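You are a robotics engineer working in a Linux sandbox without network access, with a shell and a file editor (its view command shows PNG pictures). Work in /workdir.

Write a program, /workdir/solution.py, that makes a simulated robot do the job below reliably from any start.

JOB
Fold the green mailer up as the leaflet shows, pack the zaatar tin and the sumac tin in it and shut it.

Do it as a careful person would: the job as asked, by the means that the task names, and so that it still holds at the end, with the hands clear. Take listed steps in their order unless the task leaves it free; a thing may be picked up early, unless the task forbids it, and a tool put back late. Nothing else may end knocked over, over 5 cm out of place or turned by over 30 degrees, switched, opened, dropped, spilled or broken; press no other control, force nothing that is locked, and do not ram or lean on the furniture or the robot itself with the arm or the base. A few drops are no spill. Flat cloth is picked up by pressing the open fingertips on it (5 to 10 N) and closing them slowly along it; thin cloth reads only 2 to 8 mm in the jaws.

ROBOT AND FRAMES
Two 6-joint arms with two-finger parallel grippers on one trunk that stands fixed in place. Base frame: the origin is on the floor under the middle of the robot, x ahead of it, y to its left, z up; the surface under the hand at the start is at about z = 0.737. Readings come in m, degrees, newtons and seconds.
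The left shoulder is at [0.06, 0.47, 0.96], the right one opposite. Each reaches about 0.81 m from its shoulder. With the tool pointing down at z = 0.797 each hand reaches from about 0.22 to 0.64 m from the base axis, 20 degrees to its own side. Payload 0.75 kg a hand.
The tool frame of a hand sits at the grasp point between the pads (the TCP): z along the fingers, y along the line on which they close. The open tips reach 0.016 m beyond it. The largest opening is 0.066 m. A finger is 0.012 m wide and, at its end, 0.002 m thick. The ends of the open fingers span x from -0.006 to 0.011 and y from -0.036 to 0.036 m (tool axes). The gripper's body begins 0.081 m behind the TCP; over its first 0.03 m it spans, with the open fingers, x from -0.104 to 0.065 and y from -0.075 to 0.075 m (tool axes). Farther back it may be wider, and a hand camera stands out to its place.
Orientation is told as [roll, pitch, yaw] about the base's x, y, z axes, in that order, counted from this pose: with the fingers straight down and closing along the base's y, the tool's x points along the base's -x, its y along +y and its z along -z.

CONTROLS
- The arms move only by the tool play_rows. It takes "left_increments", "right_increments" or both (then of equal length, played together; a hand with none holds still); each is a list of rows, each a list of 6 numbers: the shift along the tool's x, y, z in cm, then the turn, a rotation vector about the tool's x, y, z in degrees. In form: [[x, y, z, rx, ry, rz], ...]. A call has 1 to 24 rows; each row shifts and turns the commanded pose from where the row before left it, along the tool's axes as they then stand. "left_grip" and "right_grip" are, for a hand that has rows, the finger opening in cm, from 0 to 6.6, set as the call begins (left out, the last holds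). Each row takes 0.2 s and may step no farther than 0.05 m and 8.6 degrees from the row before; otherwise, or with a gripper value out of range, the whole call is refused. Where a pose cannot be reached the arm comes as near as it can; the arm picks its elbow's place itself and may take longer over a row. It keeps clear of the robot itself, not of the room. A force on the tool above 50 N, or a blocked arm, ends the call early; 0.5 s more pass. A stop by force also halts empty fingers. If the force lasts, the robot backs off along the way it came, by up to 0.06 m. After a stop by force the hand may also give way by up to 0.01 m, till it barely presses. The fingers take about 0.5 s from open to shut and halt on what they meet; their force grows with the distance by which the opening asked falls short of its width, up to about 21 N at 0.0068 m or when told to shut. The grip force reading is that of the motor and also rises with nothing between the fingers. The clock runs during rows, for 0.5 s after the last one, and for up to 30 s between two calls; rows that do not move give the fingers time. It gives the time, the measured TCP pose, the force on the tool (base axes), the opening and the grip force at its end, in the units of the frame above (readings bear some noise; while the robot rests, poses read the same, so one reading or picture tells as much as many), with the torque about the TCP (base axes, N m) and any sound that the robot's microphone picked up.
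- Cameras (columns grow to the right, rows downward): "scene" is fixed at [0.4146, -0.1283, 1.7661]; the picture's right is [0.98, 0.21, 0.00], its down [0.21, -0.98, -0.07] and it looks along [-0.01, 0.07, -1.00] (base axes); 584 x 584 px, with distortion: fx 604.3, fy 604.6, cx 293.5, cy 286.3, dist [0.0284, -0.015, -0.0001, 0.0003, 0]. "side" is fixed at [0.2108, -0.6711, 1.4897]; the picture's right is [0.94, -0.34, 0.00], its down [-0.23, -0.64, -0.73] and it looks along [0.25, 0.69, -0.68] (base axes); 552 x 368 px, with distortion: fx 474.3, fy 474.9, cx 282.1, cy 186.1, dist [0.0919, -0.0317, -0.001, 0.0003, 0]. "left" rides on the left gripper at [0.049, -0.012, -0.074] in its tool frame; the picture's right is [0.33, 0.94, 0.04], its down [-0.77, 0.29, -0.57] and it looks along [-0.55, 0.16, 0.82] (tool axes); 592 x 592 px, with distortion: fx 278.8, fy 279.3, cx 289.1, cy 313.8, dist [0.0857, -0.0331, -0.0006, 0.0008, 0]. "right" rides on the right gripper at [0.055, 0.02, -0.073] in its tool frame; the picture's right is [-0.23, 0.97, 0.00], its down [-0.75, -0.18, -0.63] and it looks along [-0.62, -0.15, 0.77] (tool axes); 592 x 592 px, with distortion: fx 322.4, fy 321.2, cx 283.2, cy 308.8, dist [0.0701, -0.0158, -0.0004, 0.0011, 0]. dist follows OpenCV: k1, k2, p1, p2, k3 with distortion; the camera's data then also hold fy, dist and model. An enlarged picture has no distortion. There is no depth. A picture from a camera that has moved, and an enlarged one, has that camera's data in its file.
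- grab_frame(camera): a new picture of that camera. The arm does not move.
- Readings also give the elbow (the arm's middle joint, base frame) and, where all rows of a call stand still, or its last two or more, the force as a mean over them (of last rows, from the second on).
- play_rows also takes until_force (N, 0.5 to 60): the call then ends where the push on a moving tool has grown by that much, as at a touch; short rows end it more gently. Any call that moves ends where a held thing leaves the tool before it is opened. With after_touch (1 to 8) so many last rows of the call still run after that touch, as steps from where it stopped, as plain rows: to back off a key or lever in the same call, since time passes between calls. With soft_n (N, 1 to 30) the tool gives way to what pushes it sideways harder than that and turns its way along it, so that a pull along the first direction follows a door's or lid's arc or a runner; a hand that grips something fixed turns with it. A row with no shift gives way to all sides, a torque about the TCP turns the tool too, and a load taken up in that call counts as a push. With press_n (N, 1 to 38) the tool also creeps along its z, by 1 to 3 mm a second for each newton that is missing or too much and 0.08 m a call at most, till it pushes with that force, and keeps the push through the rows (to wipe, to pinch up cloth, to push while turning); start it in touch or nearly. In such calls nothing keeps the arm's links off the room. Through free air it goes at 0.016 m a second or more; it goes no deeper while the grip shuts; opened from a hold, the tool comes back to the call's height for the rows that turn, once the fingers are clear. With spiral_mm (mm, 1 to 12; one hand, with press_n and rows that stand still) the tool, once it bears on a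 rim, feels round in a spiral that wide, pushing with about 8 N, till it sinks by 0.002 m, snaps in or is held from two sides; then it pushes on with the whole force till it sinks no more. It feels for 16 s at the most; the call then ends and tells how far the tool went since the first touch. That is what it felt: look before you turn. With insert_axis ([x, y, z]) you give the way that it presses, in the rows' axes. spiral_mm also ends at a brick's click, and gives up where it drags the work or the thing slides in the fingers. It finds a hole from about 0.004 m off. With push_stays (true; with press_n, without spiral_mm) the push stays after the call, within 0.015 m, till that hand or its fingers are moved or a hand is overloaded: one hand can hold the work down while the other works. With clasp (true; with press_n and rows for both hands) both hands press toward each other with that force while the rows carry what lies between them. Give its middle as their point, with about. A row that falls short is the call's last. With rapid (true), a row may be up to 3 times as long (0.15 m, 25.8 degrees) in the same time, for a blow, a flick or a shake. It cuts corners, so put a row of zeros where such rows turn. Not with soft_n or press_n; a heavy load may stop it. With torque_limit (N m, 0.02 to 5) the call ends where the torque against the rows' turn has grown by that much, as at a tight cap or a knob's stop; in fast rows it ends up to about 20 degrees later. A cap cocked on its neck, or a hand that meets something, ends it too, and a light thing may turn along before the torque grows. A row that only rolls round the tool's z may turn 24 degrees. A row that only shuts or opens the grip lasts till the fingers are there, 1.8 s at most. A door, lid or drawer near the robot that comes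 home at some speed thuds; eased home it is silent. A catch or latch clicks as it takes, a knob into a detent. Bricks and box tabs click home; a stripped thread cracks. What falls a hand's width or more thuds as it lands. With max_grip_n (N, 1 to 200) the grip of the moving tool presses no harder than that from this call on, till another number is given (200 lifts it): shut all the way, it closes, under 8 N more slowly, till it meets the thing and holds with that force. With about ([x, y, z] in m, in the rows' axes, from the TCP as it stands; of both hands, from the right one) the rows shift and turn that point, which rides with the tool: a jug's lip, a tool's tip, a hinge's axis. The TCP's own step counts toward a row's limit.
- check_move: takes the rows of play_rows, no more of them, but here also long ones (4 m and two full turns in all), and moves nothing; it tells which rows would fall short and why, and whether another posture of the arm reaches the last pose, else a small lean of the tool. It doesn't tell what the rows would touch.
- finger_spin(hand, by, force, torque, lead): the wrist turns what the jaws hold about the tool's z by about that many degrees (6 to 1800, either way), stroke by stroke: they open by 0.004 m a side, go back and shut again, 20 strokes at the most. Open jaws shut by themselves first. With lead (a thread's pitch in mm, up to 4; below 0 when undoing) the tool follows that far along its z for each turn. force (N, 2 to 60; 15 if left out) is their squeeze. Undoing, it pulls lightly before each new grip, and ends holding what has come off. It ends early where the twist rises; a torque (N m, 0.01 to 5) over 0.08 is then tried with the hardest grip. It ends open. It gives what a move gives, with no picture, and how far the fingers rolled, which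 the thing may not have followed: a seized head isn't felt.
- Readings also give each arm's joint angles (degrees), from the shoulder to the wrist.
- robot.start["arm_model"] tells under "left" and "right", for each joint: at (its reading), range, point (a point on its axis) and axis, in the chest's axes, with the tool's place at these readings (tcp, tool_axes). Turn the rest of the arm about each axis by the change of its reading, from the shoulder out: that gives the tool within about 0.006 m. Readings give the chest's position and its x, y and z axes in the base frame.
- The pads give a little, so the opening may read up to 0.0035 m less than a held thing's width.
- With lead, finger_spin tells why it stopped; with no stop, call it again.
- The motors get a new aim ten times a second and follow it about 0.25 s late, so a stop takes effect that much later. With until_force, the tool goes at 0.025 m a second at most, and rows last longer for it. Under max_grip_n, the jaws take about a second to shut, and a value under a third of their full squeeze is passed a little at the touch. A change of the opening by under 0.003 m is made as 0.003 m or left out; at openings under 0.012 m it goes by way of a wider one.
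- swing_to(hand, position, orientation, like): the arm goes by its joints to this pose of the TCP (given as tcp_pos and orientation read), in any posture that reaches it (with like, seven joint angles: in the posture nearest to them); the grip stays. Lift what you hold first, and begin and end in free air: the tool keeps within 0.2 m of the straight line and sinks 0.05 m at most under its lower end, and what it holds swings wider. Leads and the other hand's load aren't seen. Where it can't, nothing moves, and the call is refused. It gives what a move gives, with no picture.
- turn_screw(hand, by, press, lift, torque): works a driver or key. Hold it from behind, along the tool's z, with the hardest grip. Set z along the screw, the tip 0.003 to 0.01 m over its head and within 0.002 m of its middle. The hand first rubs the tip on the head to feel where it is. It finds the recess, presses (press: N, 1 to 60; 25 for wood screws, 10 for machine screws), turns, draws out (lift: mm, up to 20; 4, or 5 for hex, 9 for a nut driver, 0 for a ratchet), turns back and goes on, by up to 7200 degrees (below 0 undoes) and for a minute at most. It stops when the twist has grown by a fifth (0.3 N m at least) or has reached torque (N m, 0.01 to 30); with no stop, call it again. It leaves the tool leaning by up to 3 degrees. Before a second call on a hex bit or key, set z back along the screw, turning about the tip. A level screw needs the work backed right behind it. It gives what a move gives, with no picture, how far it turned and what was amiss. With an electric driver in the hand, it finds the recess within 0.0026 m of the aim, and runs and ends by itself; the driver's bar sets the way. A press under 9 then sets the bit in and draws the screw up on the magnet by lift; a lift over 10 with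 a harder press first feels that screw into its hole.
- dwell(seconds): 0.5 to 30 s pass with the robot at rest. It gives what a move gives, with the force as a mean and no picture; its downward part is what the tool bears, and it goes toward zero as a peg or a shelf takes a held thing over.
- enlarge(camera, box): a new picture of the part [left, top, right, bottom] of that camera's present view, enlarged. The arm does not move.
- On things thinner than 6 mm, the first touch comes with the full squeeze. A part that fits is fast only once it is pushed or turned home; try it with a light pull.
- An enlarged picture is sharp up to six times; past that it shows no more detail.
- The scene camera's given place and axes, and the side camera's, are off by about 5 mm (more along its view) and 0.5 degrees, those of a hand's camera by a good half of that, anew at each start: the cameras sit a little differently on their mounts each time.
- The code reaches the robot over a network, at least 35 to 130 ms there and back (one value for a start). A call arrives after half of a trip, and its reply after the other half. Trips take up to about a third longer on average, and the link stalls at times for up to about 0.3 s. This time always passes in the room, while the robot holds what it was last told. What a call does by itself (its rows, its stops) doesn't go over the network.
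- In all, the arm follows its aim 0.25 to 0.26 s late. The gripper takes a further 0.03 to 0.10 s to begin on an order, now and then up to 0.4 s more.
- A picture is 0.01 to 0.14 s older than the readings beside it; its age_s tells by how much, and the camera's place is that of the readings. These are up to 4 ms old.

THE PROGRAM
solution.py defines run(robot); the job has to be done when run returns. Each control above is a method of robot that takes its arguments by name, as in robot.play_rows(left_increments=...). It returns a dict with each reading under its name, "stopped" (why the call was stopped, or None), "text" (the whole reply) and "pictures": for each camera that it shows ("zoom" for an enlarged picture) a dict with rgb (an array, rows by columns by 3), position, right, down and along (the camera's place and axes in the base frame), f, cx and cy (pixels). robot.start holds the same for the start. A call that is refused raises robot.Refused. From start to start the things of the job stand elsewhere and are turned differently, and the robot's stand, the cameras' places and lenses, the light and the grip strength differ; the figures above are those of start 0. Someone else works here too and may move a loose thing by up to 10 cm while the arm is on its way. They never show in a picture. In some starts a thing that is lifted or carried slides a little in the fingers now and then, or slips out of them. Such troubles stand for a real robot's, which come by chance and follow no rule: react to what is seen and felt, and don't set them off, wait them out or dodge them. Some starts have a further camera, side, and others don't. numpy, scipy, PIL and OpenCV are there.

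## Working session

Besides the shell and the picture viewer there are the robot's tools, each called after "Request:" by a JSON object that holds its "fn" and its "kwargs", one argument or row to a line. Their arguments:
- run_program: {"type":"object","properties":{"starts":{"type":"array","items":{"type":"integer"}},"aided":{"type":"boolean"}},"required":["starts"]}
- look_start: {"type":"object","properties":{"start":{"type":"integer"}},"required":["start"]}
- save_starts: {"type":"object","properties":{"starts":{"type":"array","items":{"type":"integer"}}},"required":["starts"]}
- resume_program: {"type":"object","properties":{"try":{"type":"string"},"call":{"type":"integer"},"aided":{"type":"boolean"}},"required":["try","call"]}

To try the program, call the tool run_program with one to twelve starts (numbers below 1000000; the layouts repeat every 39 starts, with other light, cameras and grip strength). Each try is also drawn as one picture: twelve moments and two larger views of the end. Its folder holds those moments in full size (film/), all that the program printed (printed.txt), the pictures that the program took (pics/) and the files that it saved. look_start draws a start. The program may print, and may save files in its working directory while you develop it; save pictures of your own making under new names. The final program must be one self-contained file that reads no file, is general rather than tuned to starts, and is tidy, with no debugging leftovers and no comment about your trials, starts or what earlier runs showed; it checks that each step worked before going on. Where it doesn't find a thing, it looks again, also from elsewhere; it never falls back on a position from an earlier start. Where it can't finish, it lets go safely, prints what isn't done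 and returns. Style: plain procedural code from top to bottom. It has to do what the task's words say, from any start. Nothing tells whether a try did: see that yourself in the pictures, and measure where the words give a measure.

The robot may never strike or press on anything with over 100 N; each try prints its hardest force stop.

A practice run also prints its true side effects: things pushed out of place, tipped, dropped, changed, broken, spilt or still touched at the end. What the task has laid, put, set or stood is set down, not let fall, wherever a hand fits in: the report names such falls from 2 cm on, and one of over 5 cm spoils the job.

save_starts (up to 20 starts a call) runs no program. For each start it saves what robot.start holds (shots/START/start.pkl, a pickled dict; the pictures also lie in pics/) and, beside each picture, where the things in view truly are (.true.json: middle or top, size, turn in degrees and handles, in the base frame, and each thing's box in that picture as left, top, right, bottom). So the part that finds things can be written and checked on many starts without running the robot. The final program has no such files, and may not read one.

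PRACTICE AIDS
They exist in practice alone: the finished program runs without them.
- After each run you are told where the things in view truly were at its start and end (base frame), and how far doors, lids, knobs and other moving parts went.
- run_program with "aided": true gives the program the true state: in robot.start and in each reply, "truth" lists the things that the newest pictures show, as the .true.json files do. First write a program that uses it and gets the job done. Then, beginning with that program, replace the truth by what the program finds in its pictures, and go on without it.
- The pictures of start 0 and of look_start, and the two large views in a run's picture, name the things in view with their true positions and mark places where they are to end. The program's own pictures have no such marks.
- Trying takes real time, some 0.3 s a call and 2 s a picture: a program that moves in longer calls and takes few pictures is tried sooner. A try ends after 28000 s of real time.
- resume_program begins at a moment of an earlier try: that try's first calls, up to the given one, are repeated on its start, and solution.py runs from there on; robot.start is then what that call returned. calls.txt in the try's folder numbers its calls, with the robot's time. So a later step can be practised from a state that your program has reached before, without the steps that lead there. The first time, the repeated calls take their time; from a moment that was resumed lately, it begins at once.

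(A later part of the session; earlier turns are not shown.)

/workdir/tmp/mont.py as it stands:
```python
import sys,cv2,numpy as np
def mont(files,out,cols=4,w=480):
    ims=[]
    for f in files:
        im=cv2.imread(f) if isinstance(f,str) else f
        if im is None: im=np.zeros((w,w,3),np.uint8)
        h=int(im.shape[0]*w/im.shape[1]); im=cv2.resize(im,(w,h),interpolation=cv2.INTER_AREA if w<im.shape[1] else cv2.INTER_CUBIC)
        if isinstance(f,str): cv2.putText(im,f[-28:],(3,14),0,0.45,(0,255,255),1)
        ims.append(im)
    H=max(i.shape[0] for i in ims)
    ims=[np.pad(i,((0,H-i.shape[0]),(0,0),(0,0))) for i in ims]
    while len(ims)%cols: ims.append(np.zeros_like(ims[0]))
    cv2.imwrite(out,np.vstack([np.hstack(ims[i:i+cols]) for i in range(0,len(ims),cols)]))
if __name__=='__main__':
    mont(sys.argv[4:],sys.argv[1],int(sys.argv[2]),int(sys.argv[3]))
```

```bash
cd /workdir && cat src/dev.py && cat b.sh sec.sh at.sh ed.py && cat src/fake.py && cat tmp/t9.py
```

```text
import os;os.environ.update(OMP_NUM_THREADS="1");cv2.setNumThreads(1)
import pickle
np.set_printoptions(suppress=True,precision=1,linewidth=200)
TN={'front':'front wall','back':'back wall','lid':'lid','tuck':'tuck flap'}
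for g,n in HAND.items():
    TN.update({('outer',g):n+' outer wall',('top',g):n+' wall top',('inner',g):n+' inner wall',('front ear',g):n+' front ear',('back ear',g):n+' back ear',('wing',g):n+' lid wing'})
def short(k): return k if isinstance(k,str) else k[0].replace('front ','f').replace('back ','b')+'.LR'[k[1]]
def truth(r=None): return {t['name'].replace('green mailer','').strip():t for t in (r or S['reply']).get('truth',[])}
def true_box(r=None):
    T=truth(r);m=T[''];return level((*(np.array(m['centre'])*1000),m['yaw']+90))
def show(tag,hs=(),r=None):
    T=TR;m=truth(r).get('');A=S.setdefault('true',{});ch=[]
    for k,v in TN.items():
        if v in T and abs(T[v]['now']-A.get(k,0))>0.9: ch.append(f"{short(k)}={T[v]['now']:.0f}");A[k]=T[v]['now']
    b=''
    if m:
        d=difference(S['box'],true_box(r))[[0,1,2,5]].round().astype(int).tolist()+[m['tilt']]
        if d!=S.get('lastd'): b='box'+str(d).replace(' ','')
        S['lastd']=d
    f=lambda a:str(np.round(a).astype(int).tolist()).replace(' ','')
    log(tag,*['.LR'[g]+'e'+f((here(g)-aimed(g))[:3,3])+'F'+f(S['reply'][HAND[g]+'_wrist_force']) for g in hs],b,*ch,*[l for l in S['reply']['text'].split('\n') if l and not l.startswith(('left','right','chest','t:'))])
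TR={};CNT=[0]
class Spy:
    def __init__(s,rb): s.rb=rb;s.start=rb and rb.start;s.Refused=rb and rb.Refused
    def __getattr__(s,n):
        def f(**k):
            r=getattr(s.rb,n)(**k);TR.update({k:dict(v,n=CNT[0]) for k,v in truth(r).items()} if 'truth' in r else {});CNT[0]+=n=='check_move'
            if any(w in r['text'].lower() for w in('click','sound','thud','crack')): log('SOUND',{k:v for k,v in r.items() if 'sound' in k or 'hear' in k})
            return r
        return f
def save(tag='state'):
    pickle.dump({k:v for k,v in S.items() if k not in('robot',)},open(tag+'.pkl','wb'));log('saved',tag,'t',S['reply']['t'])
def load(robot,run,tag='state'):
    import glob
    S.update(pickle.load(open(glob.glob(f'/workdir/runs/{run}*/{tag}.pkl')[0],'rb')));S['robot']=Spy(robot)
def snap(name='side',r=170):
    if name not in S['cameras']: room_picture(name)
    return room_picture(name,apply(S['box'],[(x,y,z) for x in(-r*.7,r*.7) for y in(-r,r) for z in(0,r)]))
def tangles():
    T=TR;A=dict(S['angles'])
    for k,v in TN.items():
        if v in T: A[k]=T[v]['now']
    return A
def keep(p,tag):
    n=S['nk']=S.get('nk',0)+1
    pickle.dump(dict(pics=[{k:v for k,v in q.items() if k not in('smooth','card')} for q in p],box=S['box'],angles=dict(S['angles']),tag=tag,true={k:TR[v]['now'] for k,v in TN.items() if v in TR and TR[v]['n']>CNT[0]-len(p)},hands={g:here(g) for g in HAND},gaps={g:opening(g) for g in HAND}),open(f'look{n:02d}.pkl','wb'))
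def tlook(sides,tag=''):
    """aided stand-in for look()"""
    P=[hand_picture(g) for g in sides]+[snap('scene',215)];T=TR
    if S.get('zs'): zshow('',sides[0])
    for k,v in TN.items():
        if v in T: S['angles'][k]=T[v]['now']
    if '' in T:
        tb=level((*(np.array(T['']['centre'])*1000),T['']['yaw']+90))
        if 'toff' not in S: S['toff']=S['box']@np.linalg.inv(tb)
        d=difference(S['box'],S['toff']@tb);S['box']=S['box']@level((d[0],d[1],0,d[5]))
    print('LOOK',tag,*[f'{short(k)}={v:.0f}' for k,v in S['angles'].items() if abs(v)>1.5 and abs(v-S.get('la',{}).get(k,0))>.9],'' in T and (d[[0,1,5]].round().astype(int).tolist(),T['']['tilt']));S['la']=dict(S['angles'])
    keep(P,tag)
def zshow(tag,g,cam='side'):
    hs=[g] if g else HAND
    if not S.get('zs'): return show(tag,hs)
    if not S.get('side',1): cam='scene'
    if cam not in S['cameras']: room_picture(cam)
    room_picture(cam,apply(S['box'],[(x,y*g,z) for x in(-70,70) for y in(70,210) for z in(0,130)] if S['zs']==1 else [(x,y,z) for x in(-80,80) for y in(-110,110) for z in(0,190)]))
    if S['zs']==3: S['robot'].grab_frame(camera=HAND[-g or 1])
    show(tag,hs)
def guard(f):
    import traceback
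    try: f()
    except Exception as e: print('EXC',repr(e)[:200],*[f'{t.name}:{t.lineno}' for t in traceback.extract_tb(e.__traceback__)[1:]])
def looked(before,exp,e):
    o=[]
    for k,v in S['angles'].items():
        t=TR.get(TN[k]);t=t['now'] if t and t['n']>=CNT[0]-1 else None
        bad=t is not None and abs(t-v)>3
        if k in exp or abs(v-before[1].get(k,0))>4 or bad: o.append(f'{short(k)}={v:.0f}'+(f'/{t:.0f}' if bad else '?'*(t is None)))
    d=difference(before[0],S['box'])[[0,1,5]].round().astype(int).tolist();m=TR.get('')
    if m and m['n']>=CNT[0]-1:
        tb=level((*(np.array(m['centre'])*1000),m['yaw']+90));S.setdefault('toff',S['box']@np.linalg.inv(tb));er=difference(S['box'],S['toff']@tb)[[0,1,5]]
        if abs(er).max()>2.5 or m['tilt']: o.append(f"ERR{er}t{m['tilt']}")
    log('L%d'%S['nk'],*o,*([d] if max(map(abs,d))>2 else []),round(e))
def log(*a):
    print(*a,file=open('log.txt','a'))
    if OPT.get('talk'): print(*a)
def failed(step,e):
    import traceback
    a=('FAIL t',S['reply']['t'],str(e)[:110],*[f'{t.name}:{t.lineno}' for t in traceback.extract_tb(e.__traceback__)[1:] if t.name not in('work','move','play','check')])
    print(*a);print(*a,file=open('log.txt','a'));S['angles'] and snap('side' if S.get('side',1) else 'scene')
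    S['fails']=S.get('fails',0)+1
    if OPT.get('stop') and S['fails']>=OPT['stop']: raise SystemExit
OPT={}
def stage(robot,n):
    """OPT: run (state to load), first, last, set"""
    if n==0: S['robot']=Spy(robot);S['side']='side' in robot.start.get('pictures',{})
    if n<OPT.get('first',0) or n>OPT.get('last',99): return False
    if n==OPT.get('first',0):
        if 'run' in OPT: load(robot,OPT['run'],OPT.get('tag',f's{n}'))
        S.update(zs=0,verbose=0,fails=0,fine=None);S.update(OPT.get('set',{}))
    else: save(f's{n}')
    return True
_play=play
def play(commands,grip,**o):
    """S['fine']=(function name, rows): play in pieces and show each"""
    import inspect
    n=S.get('fine')
    if not n or n[0] not in [f.function for f in inspect.stack()]: return _play(commands,grip,**o)
    k=max(map(len,commands.values()))
    if k<n[2]: return _play(commands,grip,**o),show(('p',k,here(n[3])[:3,3].round().astype(int).tolist()),[n[3]])
    for i in range(0,k,n[1]):
        _play({g:c[i:i+n[1]] for g,c in commands.items()},grip,**o)
        zshow((i,here(n[3])[:3,3].round().astype(int).tolist(),(S['command'][n[3]]-read_pose(n[3]))[:3,3].round().astype(int).tolist()),n[3])
cat src/a_arm.py src/b_box.py src/c_eye.py src/d_job.py src/e_fold.py src/f_shut.py src/g_main.py src/dev.py > solution.py; echo "OPT.update($1)" >> solution.py; [ -n "$2" ] && cat $2 >> solution.py; python -m py_compile solution.py
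# sec.sh RUN FROM TO starts...
r=$1;a=$2;b=$3;shift 3
for s in "$@"; do echo == $s; awk "/saved s$a /{p=1;next} /saved s$b /{p=0} p" runs/${r}_start$s/log.txt | grep -v '^SOUND' | sed 's/stops so far.*//' | cut -c1-${W:-150} | head -${N:-99}; done
# call numbers of the saved states of a run
d=$(ls -d runs/$1*); echo $d $(cat $d/printed.txt $d/log.txt 2>/dev/null | grep saved | while read a tag t v; do echo $tag=$(grep -F " $v s" $d/calls.txt | tail -1 | awk '{print $1}'); done)
import re
def sub(f,a,b):
    s=open(f).read();assert s.count(a)==1,(s.count(a),a);open(f,'w').write(s.replace(a,b))
def setfn(f,name,code):
    s=open(f).read();m=re.search(r'^def '+name+r'\(.*?\n\n\n',s,re.S|re.M);code=code.strip('\n');code=code+'\n\n\n' if code else ''
    open(f,'w').write(s[:m.start()]+code+s[m.end():] if m else s+code)
A,B,C,D='src/a_arm.py','src/b_box.py','src/c_eye.py','src/d_job.py'
E='src/e_fold.py'
F='src/f_shut.py'
G='src/g_main.py'
exec(open('src/dry.py').read())
for f in ('e_fold','f_shut'): exec(open(f'src/{f}.py').read())
import inspect
S.update(aim={},gaps={1:66,-1:66},angles={},skip=(),log=[],lim=8)
for g in HAND: S['aim'][g]=S['box']@parked(g)
here=aimed
def show(*a,**k): pass
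def opening(g): return max(S['gaps'][g],3)
def move(paths,step=25,grip=None,force=None,rest=1,**o):
    paths={g:S['box']@np.reshape(p,(-1,4,4)) for g,p in paths.items()};S['gaps'].update(grip or {});W={}
    for i in range(max(map(len,paths.values()))):
        ways={g:difference(S['aim'][g],paths[g][i]) for g in paths};A=dict(S['aim'])
        n=1+int(max(max(np.linalg.norm(w[:3])/15,np.linalg.norm(w[3:])/10) for w in ways.values()))
        for k in range(1,n+1):
            for g in paths:
                S['aim'][g]=between(g,A[g],paths[g][i],k/n);q=inverse(g,S['aim'][g])
                if not in_reach(g,S['aim'][g]) or q[1]>66 or q[4]<14: W['.LR'[g]+('near' if in_reach(g,S['aim'][g]) else 'REACH')]=(0,q.round().astype(int).tolist(),i)
            for key,v in clear({g:aimed(g) for g in HAND},S['gaps'],S['angles'],30,S['skip']).items():
                if (key[0] in ['.LR'[g] for g in paths] or 'hand' in key) and v[0]<(30 if key[2:] in('hand','plat') else S['lim']) and v[0]<W.get(key,(99,))[0]: W[key]=v+(i,)
    S['log'].append(({g:aimed(g) for g in HAND},dict(S['gaps']),dict(S['angles'])))
    fr=[f for f in inspect.stack()[1:] if f.function not in('work','<module>')]
    if W and str(W)!=S.get('lw'): print(len(S['log'])-1,fr[0].function if fr else '',*[f'{k}={v}'.replace(' ','').replace("'",'') for k,v in W.items()])
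    S['lw']=str(W)
def touch_down(poses,n): move(poses);return poses
def pics(idx,az=-150,el=25,out='tmp/m.png'):
    ims=[draw(*S['log'][i],az,el,320,.75) for i in idx];ims+=[ims[0]*0]*(-len(ims)%4 if len(ims)>4 else 0)
    cv2.imwrite(out,np.vstack([np.hstack(ims[i:i+4]) for i in range(0,len(ims),4)]))
exec(open('src/fake.py').read())
zshow=show
S['box']=level((394,-60,743,0));S['locked']=[]
S['angles']=dict.fromkeys(list(PANELS)[1:],0);S['angles'].update({'front':90,'back':58,('inner',-1):15,('top',-1):4,**{(e+' ear',g):90 for e in('front','back') for g in HAND}})
S['skip']=[(n,-1) for n in('outer','top','inner')];S['lim']=25
S['aim'][1]=S['box']@pinching("front", 90, (25, -51), -21, 1, {});S['gaps'][1]=3
S['aim'][-1]=S['box']@mirrored(VIEWS[0],-1)
raise_side(-1);work(-1,VIEWS[1])
```

```bash
cd /workdir && cat src/dry.py && cat tmp/dryall.py && W=170 sh sec.sh 076 3 5 0 17 22 | head -70
```

```text
# offline tools: exec(open('src/dry.py').read())
import sys,warnings;warnings.simplefilter('ignore');sys.path.insert(0,'tmp')
for f in 'a_arm b_box c_eye d_job dev'.split(): exec(open(f'src/{f}.py').read())
from scipy.spatial import cKDTree
from mont import mont
def hexa(lo,hi): return np.array([(x,y,z) for z,(x0,x1,y0,y1) in(lo,hi) for x,y in((x0,y0),(x1,y0),(x1,y1),(x0,y1))],float)
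def blk(x0,x1,y0,y1,z0,z1): return hexa((z0,(x0,x1,y0,y1)),(z1,(x0,x1,y0,y1)))
FACES=[(0,1,2,3),(4,5,6,7),(0,1,5,4),(1,2,6,5),(2,3,7,6),(3,0,4,7)]
def parts(gap):
    h=gap/2;P={}
    for n,s in(('f+',1),('f-',-1)):
        P['t'+n]=hexa((0,(-6,6,s*h,s*(h+2))),(-20,(-12,12,s*h,s*(h+8))))
        P[n]=hexa((-20,(-12,12,s*h,s*(h+8))),(-58,(-24,22,s*h,s*(h+19))));P['b'+n]=blk(-24,22,s*h,s*(h+19),-58,-86)
    P['rail']=blk(-35,30,-75,75,-86,-112);P['cam']=blk(36,66,-32,32,-76,-104);P['d405']=blk(-107,-62,-25,25,-100,-150);P['wrist']=blk(-32,28,-30,30,-112,-230)
    return P
_c={}
def cloud(gap):
    gap=round(gap)
    if gap not in _c:
        pts=[];lab=[]
        for n,v in parts(gap).items():
            for f in FACES:
                a,b,c,d=v[list(f)];sp=4 if 'f' in n else 9;k=[int(np.linalg.norm(e)/sp)+2 for e in(c-d,d-a)]
                q=[(a*(1-s)+b*s)*(1-t)+(d*(1-s)+c*s)*t for s in np.linspace(0,1,k[0]) for t in np.linspace(0,1,k[1])];pts+=q;lab+=[n]*len(q)
        _c[gap]=np.array(pts),np.array(lab)
    return _c[gap]
def pdist(name,ang,P):
    Q=apply(np.linalg.inv(panel(name,ang)),P);o=cv2.convexHull(np.array(PANELS[name][3],'f'))[:,0].astype(float);e=np.roll(o,-1,0)-o
    d=Q[:,None,:2]-o;t=np.clip((d*e).sum(2)/(e*e).sum(1),0,1);dd=np.linalg.norm(d-t[...,None]*e,axis=2).min(1)
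    cr=e[:,0]*d[...,1]-e[:,1]*d[...,0];ins=(cr>=0).all(1)|(cr<=0).all(1)
    return np.hypot(np.where(ins,0,dd),Q[:,2])-1.5
def clear(H,gaps,ang,lim=12,skip=()):
    """H {side:pose in box frame} -> {(side,part,thing):dist}"""
    R={};PP={}
    for g,T in H.items():
        c,lab=cloud(gaps[g]);P=PP[g]=apply(T,c);Bp=apply(S['box'],P)
        D={n:pdist(n,ang,P) for n in PANELS if n not in skip and corners(n,ang)[:,2].max()>4}
        D['table']=np.where(np.char.startswith(lab,'t'),99,P[:,2]-1.5)
        D['plat']=np.hypot(np.maximum(Bp[:,0]-185,0),np.maximum(Bp[:,2]-835,0))
        if len(PP)==2: D['hand']=cKDTree(PP[-g]).query(P)[0]-10
        for n,d in D.items():
            i=d.argmin()
            if d[i]<lim: R['.LR'[g]+':'+short(n)]=(round(d[i]),str(lab[i]))
    return R
def draw(H,gaps,ang,az=-150,el=25,size=400,k=.9):
    V=rot('ZY',[az,-el]);im=np.full((size,size,3),235,'u1');zb=np.full((size,size),-1e9);Q=[]
    for n in PANELS: Q.append((corners(n,ang),(90,170,70)))
    for g,T in H.items():
        for v in parts(gaps[g]).values(): Q+=[(apply(T,v)[list(f)],(200,110,90) if g>0 else (90,100,210)) for f in FACES]
    Y,X=np.mgrid[:size,:size]
    for P,c in Q:
        p=(P-(0,0,70))@V;xy=np.c_[p[:,1]*k+size/2,size/2-p[:,2]*k];m=np.zeros((size,size),'u1');q=[xy.round().astype('i')];cv2.fillPoly(m,q,1);cv2.polylines(m,q,1,2)
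        a=np.linalg.lstsq(np.c_[xy,np.ones(len(p))],p[:,0],rcond=None)[0];z=np.clip(a[0]*X+a[1]*Y+a[2],p[:,0].min(),p[:,0].max());s=(m>0)&(z>zb)
        zb[s]=z[s];im[s]=np.array(c)*(.6+.4/np.sqrt(1+(a[0]**2+a[1]**2)*k*k));im[s&(m==2)]=20
    return im
def qs(g,T): return inverse(g,S['box']@T).round().astype(int).tolist(),in_reach(g,S['box']@T)
S['box']=level((380,0,742,0))
import sys,warnings;warnings.simplefilter('ignore')
for f in 'a_arm b_box c_eye d_job e_fold f_shut g_main'.split(): exec(open(f'src/{f}.py').read())
import inspect
np.set_printoptions(suppress=True,precision=0,linewidth=200)
def show(*a,**k): pass
zshow=log=show
def check(*a): pass
here=aimed
def opening(g): return max(S['gaps'][g],3)
def move(paths,step=25,grip=None,force=None,rest=1,**o):
    S['gaps'].update(grip or {})
    fr=[f.function for f in inspect.stack(0)[1:] if f.function not in('work','<module>','go','pinch','follow','touch_down','lift_off','twist_through','slide')]
    for g,p in paths.items():
        for T in S['box']@np.reshape(p,(-1,4,4)):
            try: R=reachable(g,T);l=np.linalg.norm(difference(T,R)[3:])
            except Failed: l=99
            S['Q'].setdefault((fr[-1],fr[0],'.LR'[g]),[]).append(np.r_[inverse(g,T),l,body_room(T) if 'body_room' in globals() else 99]);S['aim'][g]=T
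def touch_down(poses,n): move(poses);return poses
def look(side,expected=None,views=VIEWS[:1]):
    S['angles'].update(as_left(side,expected or {}))
    for v in views: work(side,v,grip=66)
    return as_left(side)
def find_tin(n): return S['tins'][n]
def hand_picture(g): pass
def ring_middle(p,n): return n
def go(y,x=305):
    S.update(box=level((x,y,743,0)),table=742,angles=dict.fromkeys(list(PANELS)[1:],0),locked=[],packed=[],aim={},gaps={1:66,-1:66},Q={},tins=dict(zaatar=np.array([330,300,780.]),sumac=np.array([420,300,780.])))
    for g in HAND: S['aim'][g]=S['box']@parked(g)
    for _,f,*a in STEPS[2:16]: f(*a)
    for k,Q in S['Q'].items():
        Q=np.array(Q);w=[]
        if abs(Q[:,5]).max()>160: w.append(('q6',(Q[:,5]%360).min().round(),(Q[:,5]%360).max().round()))
        if abs(Q[:,3]).max()>120: w.append(('q4',Q[:,3].min().round(),Q[:,3].max().round()))
        if Q[:,6].max()>0.5: w.append(('lean',Q[:,6].max().round(),Q[Q[:,6].argmax(),:6].round().tolist()))
        if Q[:,7].min()<20: w.append(('body',Q[:,7].min().round()))
        if w: print(y,*k,str(w).replace('np.float64',''))
for y in map(int,sys.argv[1:]): go(y)
== 0
slid Le[9,9,-1]F[-9,5,9] Re[7,-6,0]F[-7,-3,8] box[89,7,1,-2,0] back=34 lid=1 wingR=1
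L6 fearR=4/0 [-1, 5, -3] 1048
L7 fearR=3/0 224
over Re[0,-1,2]F[3,1,4] box[-1,1,1,0,0] back=31 lid=9 wingR=5
L8 back=67 [-3, 1, 0] 168
saved s4 t 263.4
L9 [-3, 5, 0] 180
('in', 5, -2, 0) box[1,3,1,1,0] back=65 lid=1 bearL=-1 bearR=-1 wingR=1
top Re[-6,8,3]F[-4,-7,2] box[1,3,1,0,0] fearR=10
L10 fearR=12 133
over Re[0,2,3]F[1,1,-4] box[1,2,1,1,0] fearR=63
L11 front=19 fearR=32 bearR=2/-1 105
over Re[15,-8,5]F[-4,-6,1] box[14,9,1,9,0] front=19 back=64 fearR=31
FAIL t 342.6 the fingers missed the card raise_front_wall:1420 pinch:1052
L12 front=23/19 back=61? lid=8/0 tuck=47? outerL=-1 topL=-0 innerL=3 fearL=2 bearL=2/-1 wingL=-11/0 wingR=-5/1 [8, 10, 8] 474
L13 front=19? back=64? lid=1? tuck=-0? bearL=2/-1 wingL=-4/0 outerR=-2 topR=3 innerR=-1 fearR=33 bearR=1 wingR=-22/1 151
L14 bearL=2/-1 wingL=-3/0 wingR=-22/1 [-1, 4, -1] 61
over Re[14,-9,6]F[-5,-6,2] box[11,9,1,8,0] back=63
FAIL t 401.3 the fingers missed the card raise_front_wall:1420 pinch:1052
L15 front=22/19 back=62? lid=29/0 tuck=-36? outerL=-1 topL=-0 innerL=-0 fearL=2 bearL=1 wingL=-10/0 topR=3/-0 wingR=-23/1 [8, 9, 7] 630
L16 front=20? back=62? lid=3? tuck=-31? wingL=-5/0 outerR=-2 topR=3/-0 innerR=-1 fearR=33 bearR=2 wingR=-22/1 141
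L17 wingL=-4/0 wingR=-22/1 84
over Re[2,2,5]F[-10,-5,0] box[3,2,1,2,0] front=85
== 17
slid Le[11,8,0]F[-8,4,9] Re[8,-7,0]F[-8,-4,9] box[98,7,-3,1,0] back=34 lid=1 wingR=1
L5 back=33? wingL=-4/0 [-7, -3, -2] 411
L6 wingL=0 872
over Re[0,0,2]F[2,0,5] box[-24,6,-3,-6,0] back=32 lid=7 wingR=4
L7 back=60 [-24, 1, -7] 215
saved s4 t 267.3
L8 wingL=4/0 wingR=-2/1 [-2, 3, -1] 252
('in', 5, -6, -2) box[0,5,-3,2,0] back=59 lid=1 wingR=1
top Re[-4,6,3]F[-2,-6,2] 
L9 lid=4/1 wingL=5/0 fearR=-0 wingR=-3/1 261
('in', 5, -6, -1) box[0,4,-3,2,0]
top Re[-4,8,3]F[-3,-7,2] 
L10 lid=4/1 wingL=6/0 fearR=-4/-0 wingR=-3/1 264
('in', 5, -3, -2) box[0,6,-3,0,0]
top Re[-1,4,3]F[-2,-7,2]  fearR=16
L11 lid=5/1 wingL=8/0 fearR=18 wingR=-3/1 261
over Re[1,1,2]F[0,0,-5] box[0,5,-3,1,0] fearR=62
L12 front=14 back=55/58 lid=6/1 wingL=8/0 fearR=35 bearR=5/-0 wingR=-3/1 270
over Re[19,-6,3]F[-4,-6,2] box[6,10,-3,5,0] front=9 back=58 fearL=1 fearR=33
FAIL t 386.9 the fingers missed the card raise_front_wall:1420 pinch:1052
L13 front=17/9 back=54? lid=5? tuck=19? outerL=-1 topL=-0 innerL=5/0 fearL=2 bearL=6/0 wingL=-21/0 wingR=2 [3, 5, 4] 475
L14 front=10? back=59? lid=2? tuck=-11? innerL=5/0 bearL=0 wingL=-9/0 outerR=-2 topR=0 innerR=2 fearR=36 bearR=1 wingR=21/1 232
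L15 innerL=5/0 wingL=-3/0 wingR=20/1 [-1, 4, 0] 141
over Re[2,1,2]F[1,0,-7] box[0,5,-3,1,0] front=10 fearR=64
L16 front=26 innerL=5/0 fearR=36 bearR=3/-0 wingR=20/1 124
over Re[19,-6,5]F[-4,-6,2] box[13,15,-3,10,0] front=25 back=57 fearR=34
FAIL t 473.1 the fingers missed the card raise_front_wall:1420 pinch:1052
L17 front=24 back=47? lid=11/0 tuck=28? outerL=1 topL=1 innerL=-6/0 fearL=3 bearL=11/0 wingL=12/0 wingR=14? [9, 10, 9] 522
L18 front=25? back=52? lid=7? tuck=13? innerL=-6/0 bearL=6/0 wingL=7/0 outerR=-2 topR=1 innerR=1 fearR=36 bearR=10/-0 wingR=24/1 123
L19 back=52/56 lid=6/0 innerL=-6/0 bearL=6/0 wingL=5/0 wingR=24/1 79
over Re[18,-8,6]F[-5,-7,2] box[12,15,-3,9,0]
FAIL t 531.8 the fingers missed the card raise_front_wall:1420 pinch:1052
== 22
slid Le[13,9,1]F[-7,6,11] Re[10,-7,0]F[-6,-4,9] box[91,6,-1,1,0] back=34 lid=1 wingR=1
L5 wingR=-2/1 [4, 2, -2] 1344
L6 45
over Re[-1,0,0]F[2,0,5] box[-7,0,0,-3,0] back=31 lid=8 wingR=5
L7 back=66 wingR=-2/2 [-6, 2, -2] 53
saved s4 t 310.9
L8 wingR=-2/1 [-3, 3, -1] 40
('in', 5, -2, -2) box[-2,-2,-1,-1,0] back=64 lid=1 wingR=1
top Re[-7,8,1]F[-3,-8,0] box[-2,-1,-1,-1,0] fearR=3
L9 fearR=5 wingR=-3/1 40
('in', 5, -1, -3) box[-1,-2,-1,-1,0]
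top Re[-2,3,1]F[-3,-11,4] box[-1,-1,-1,-1,0] fearR=48
```

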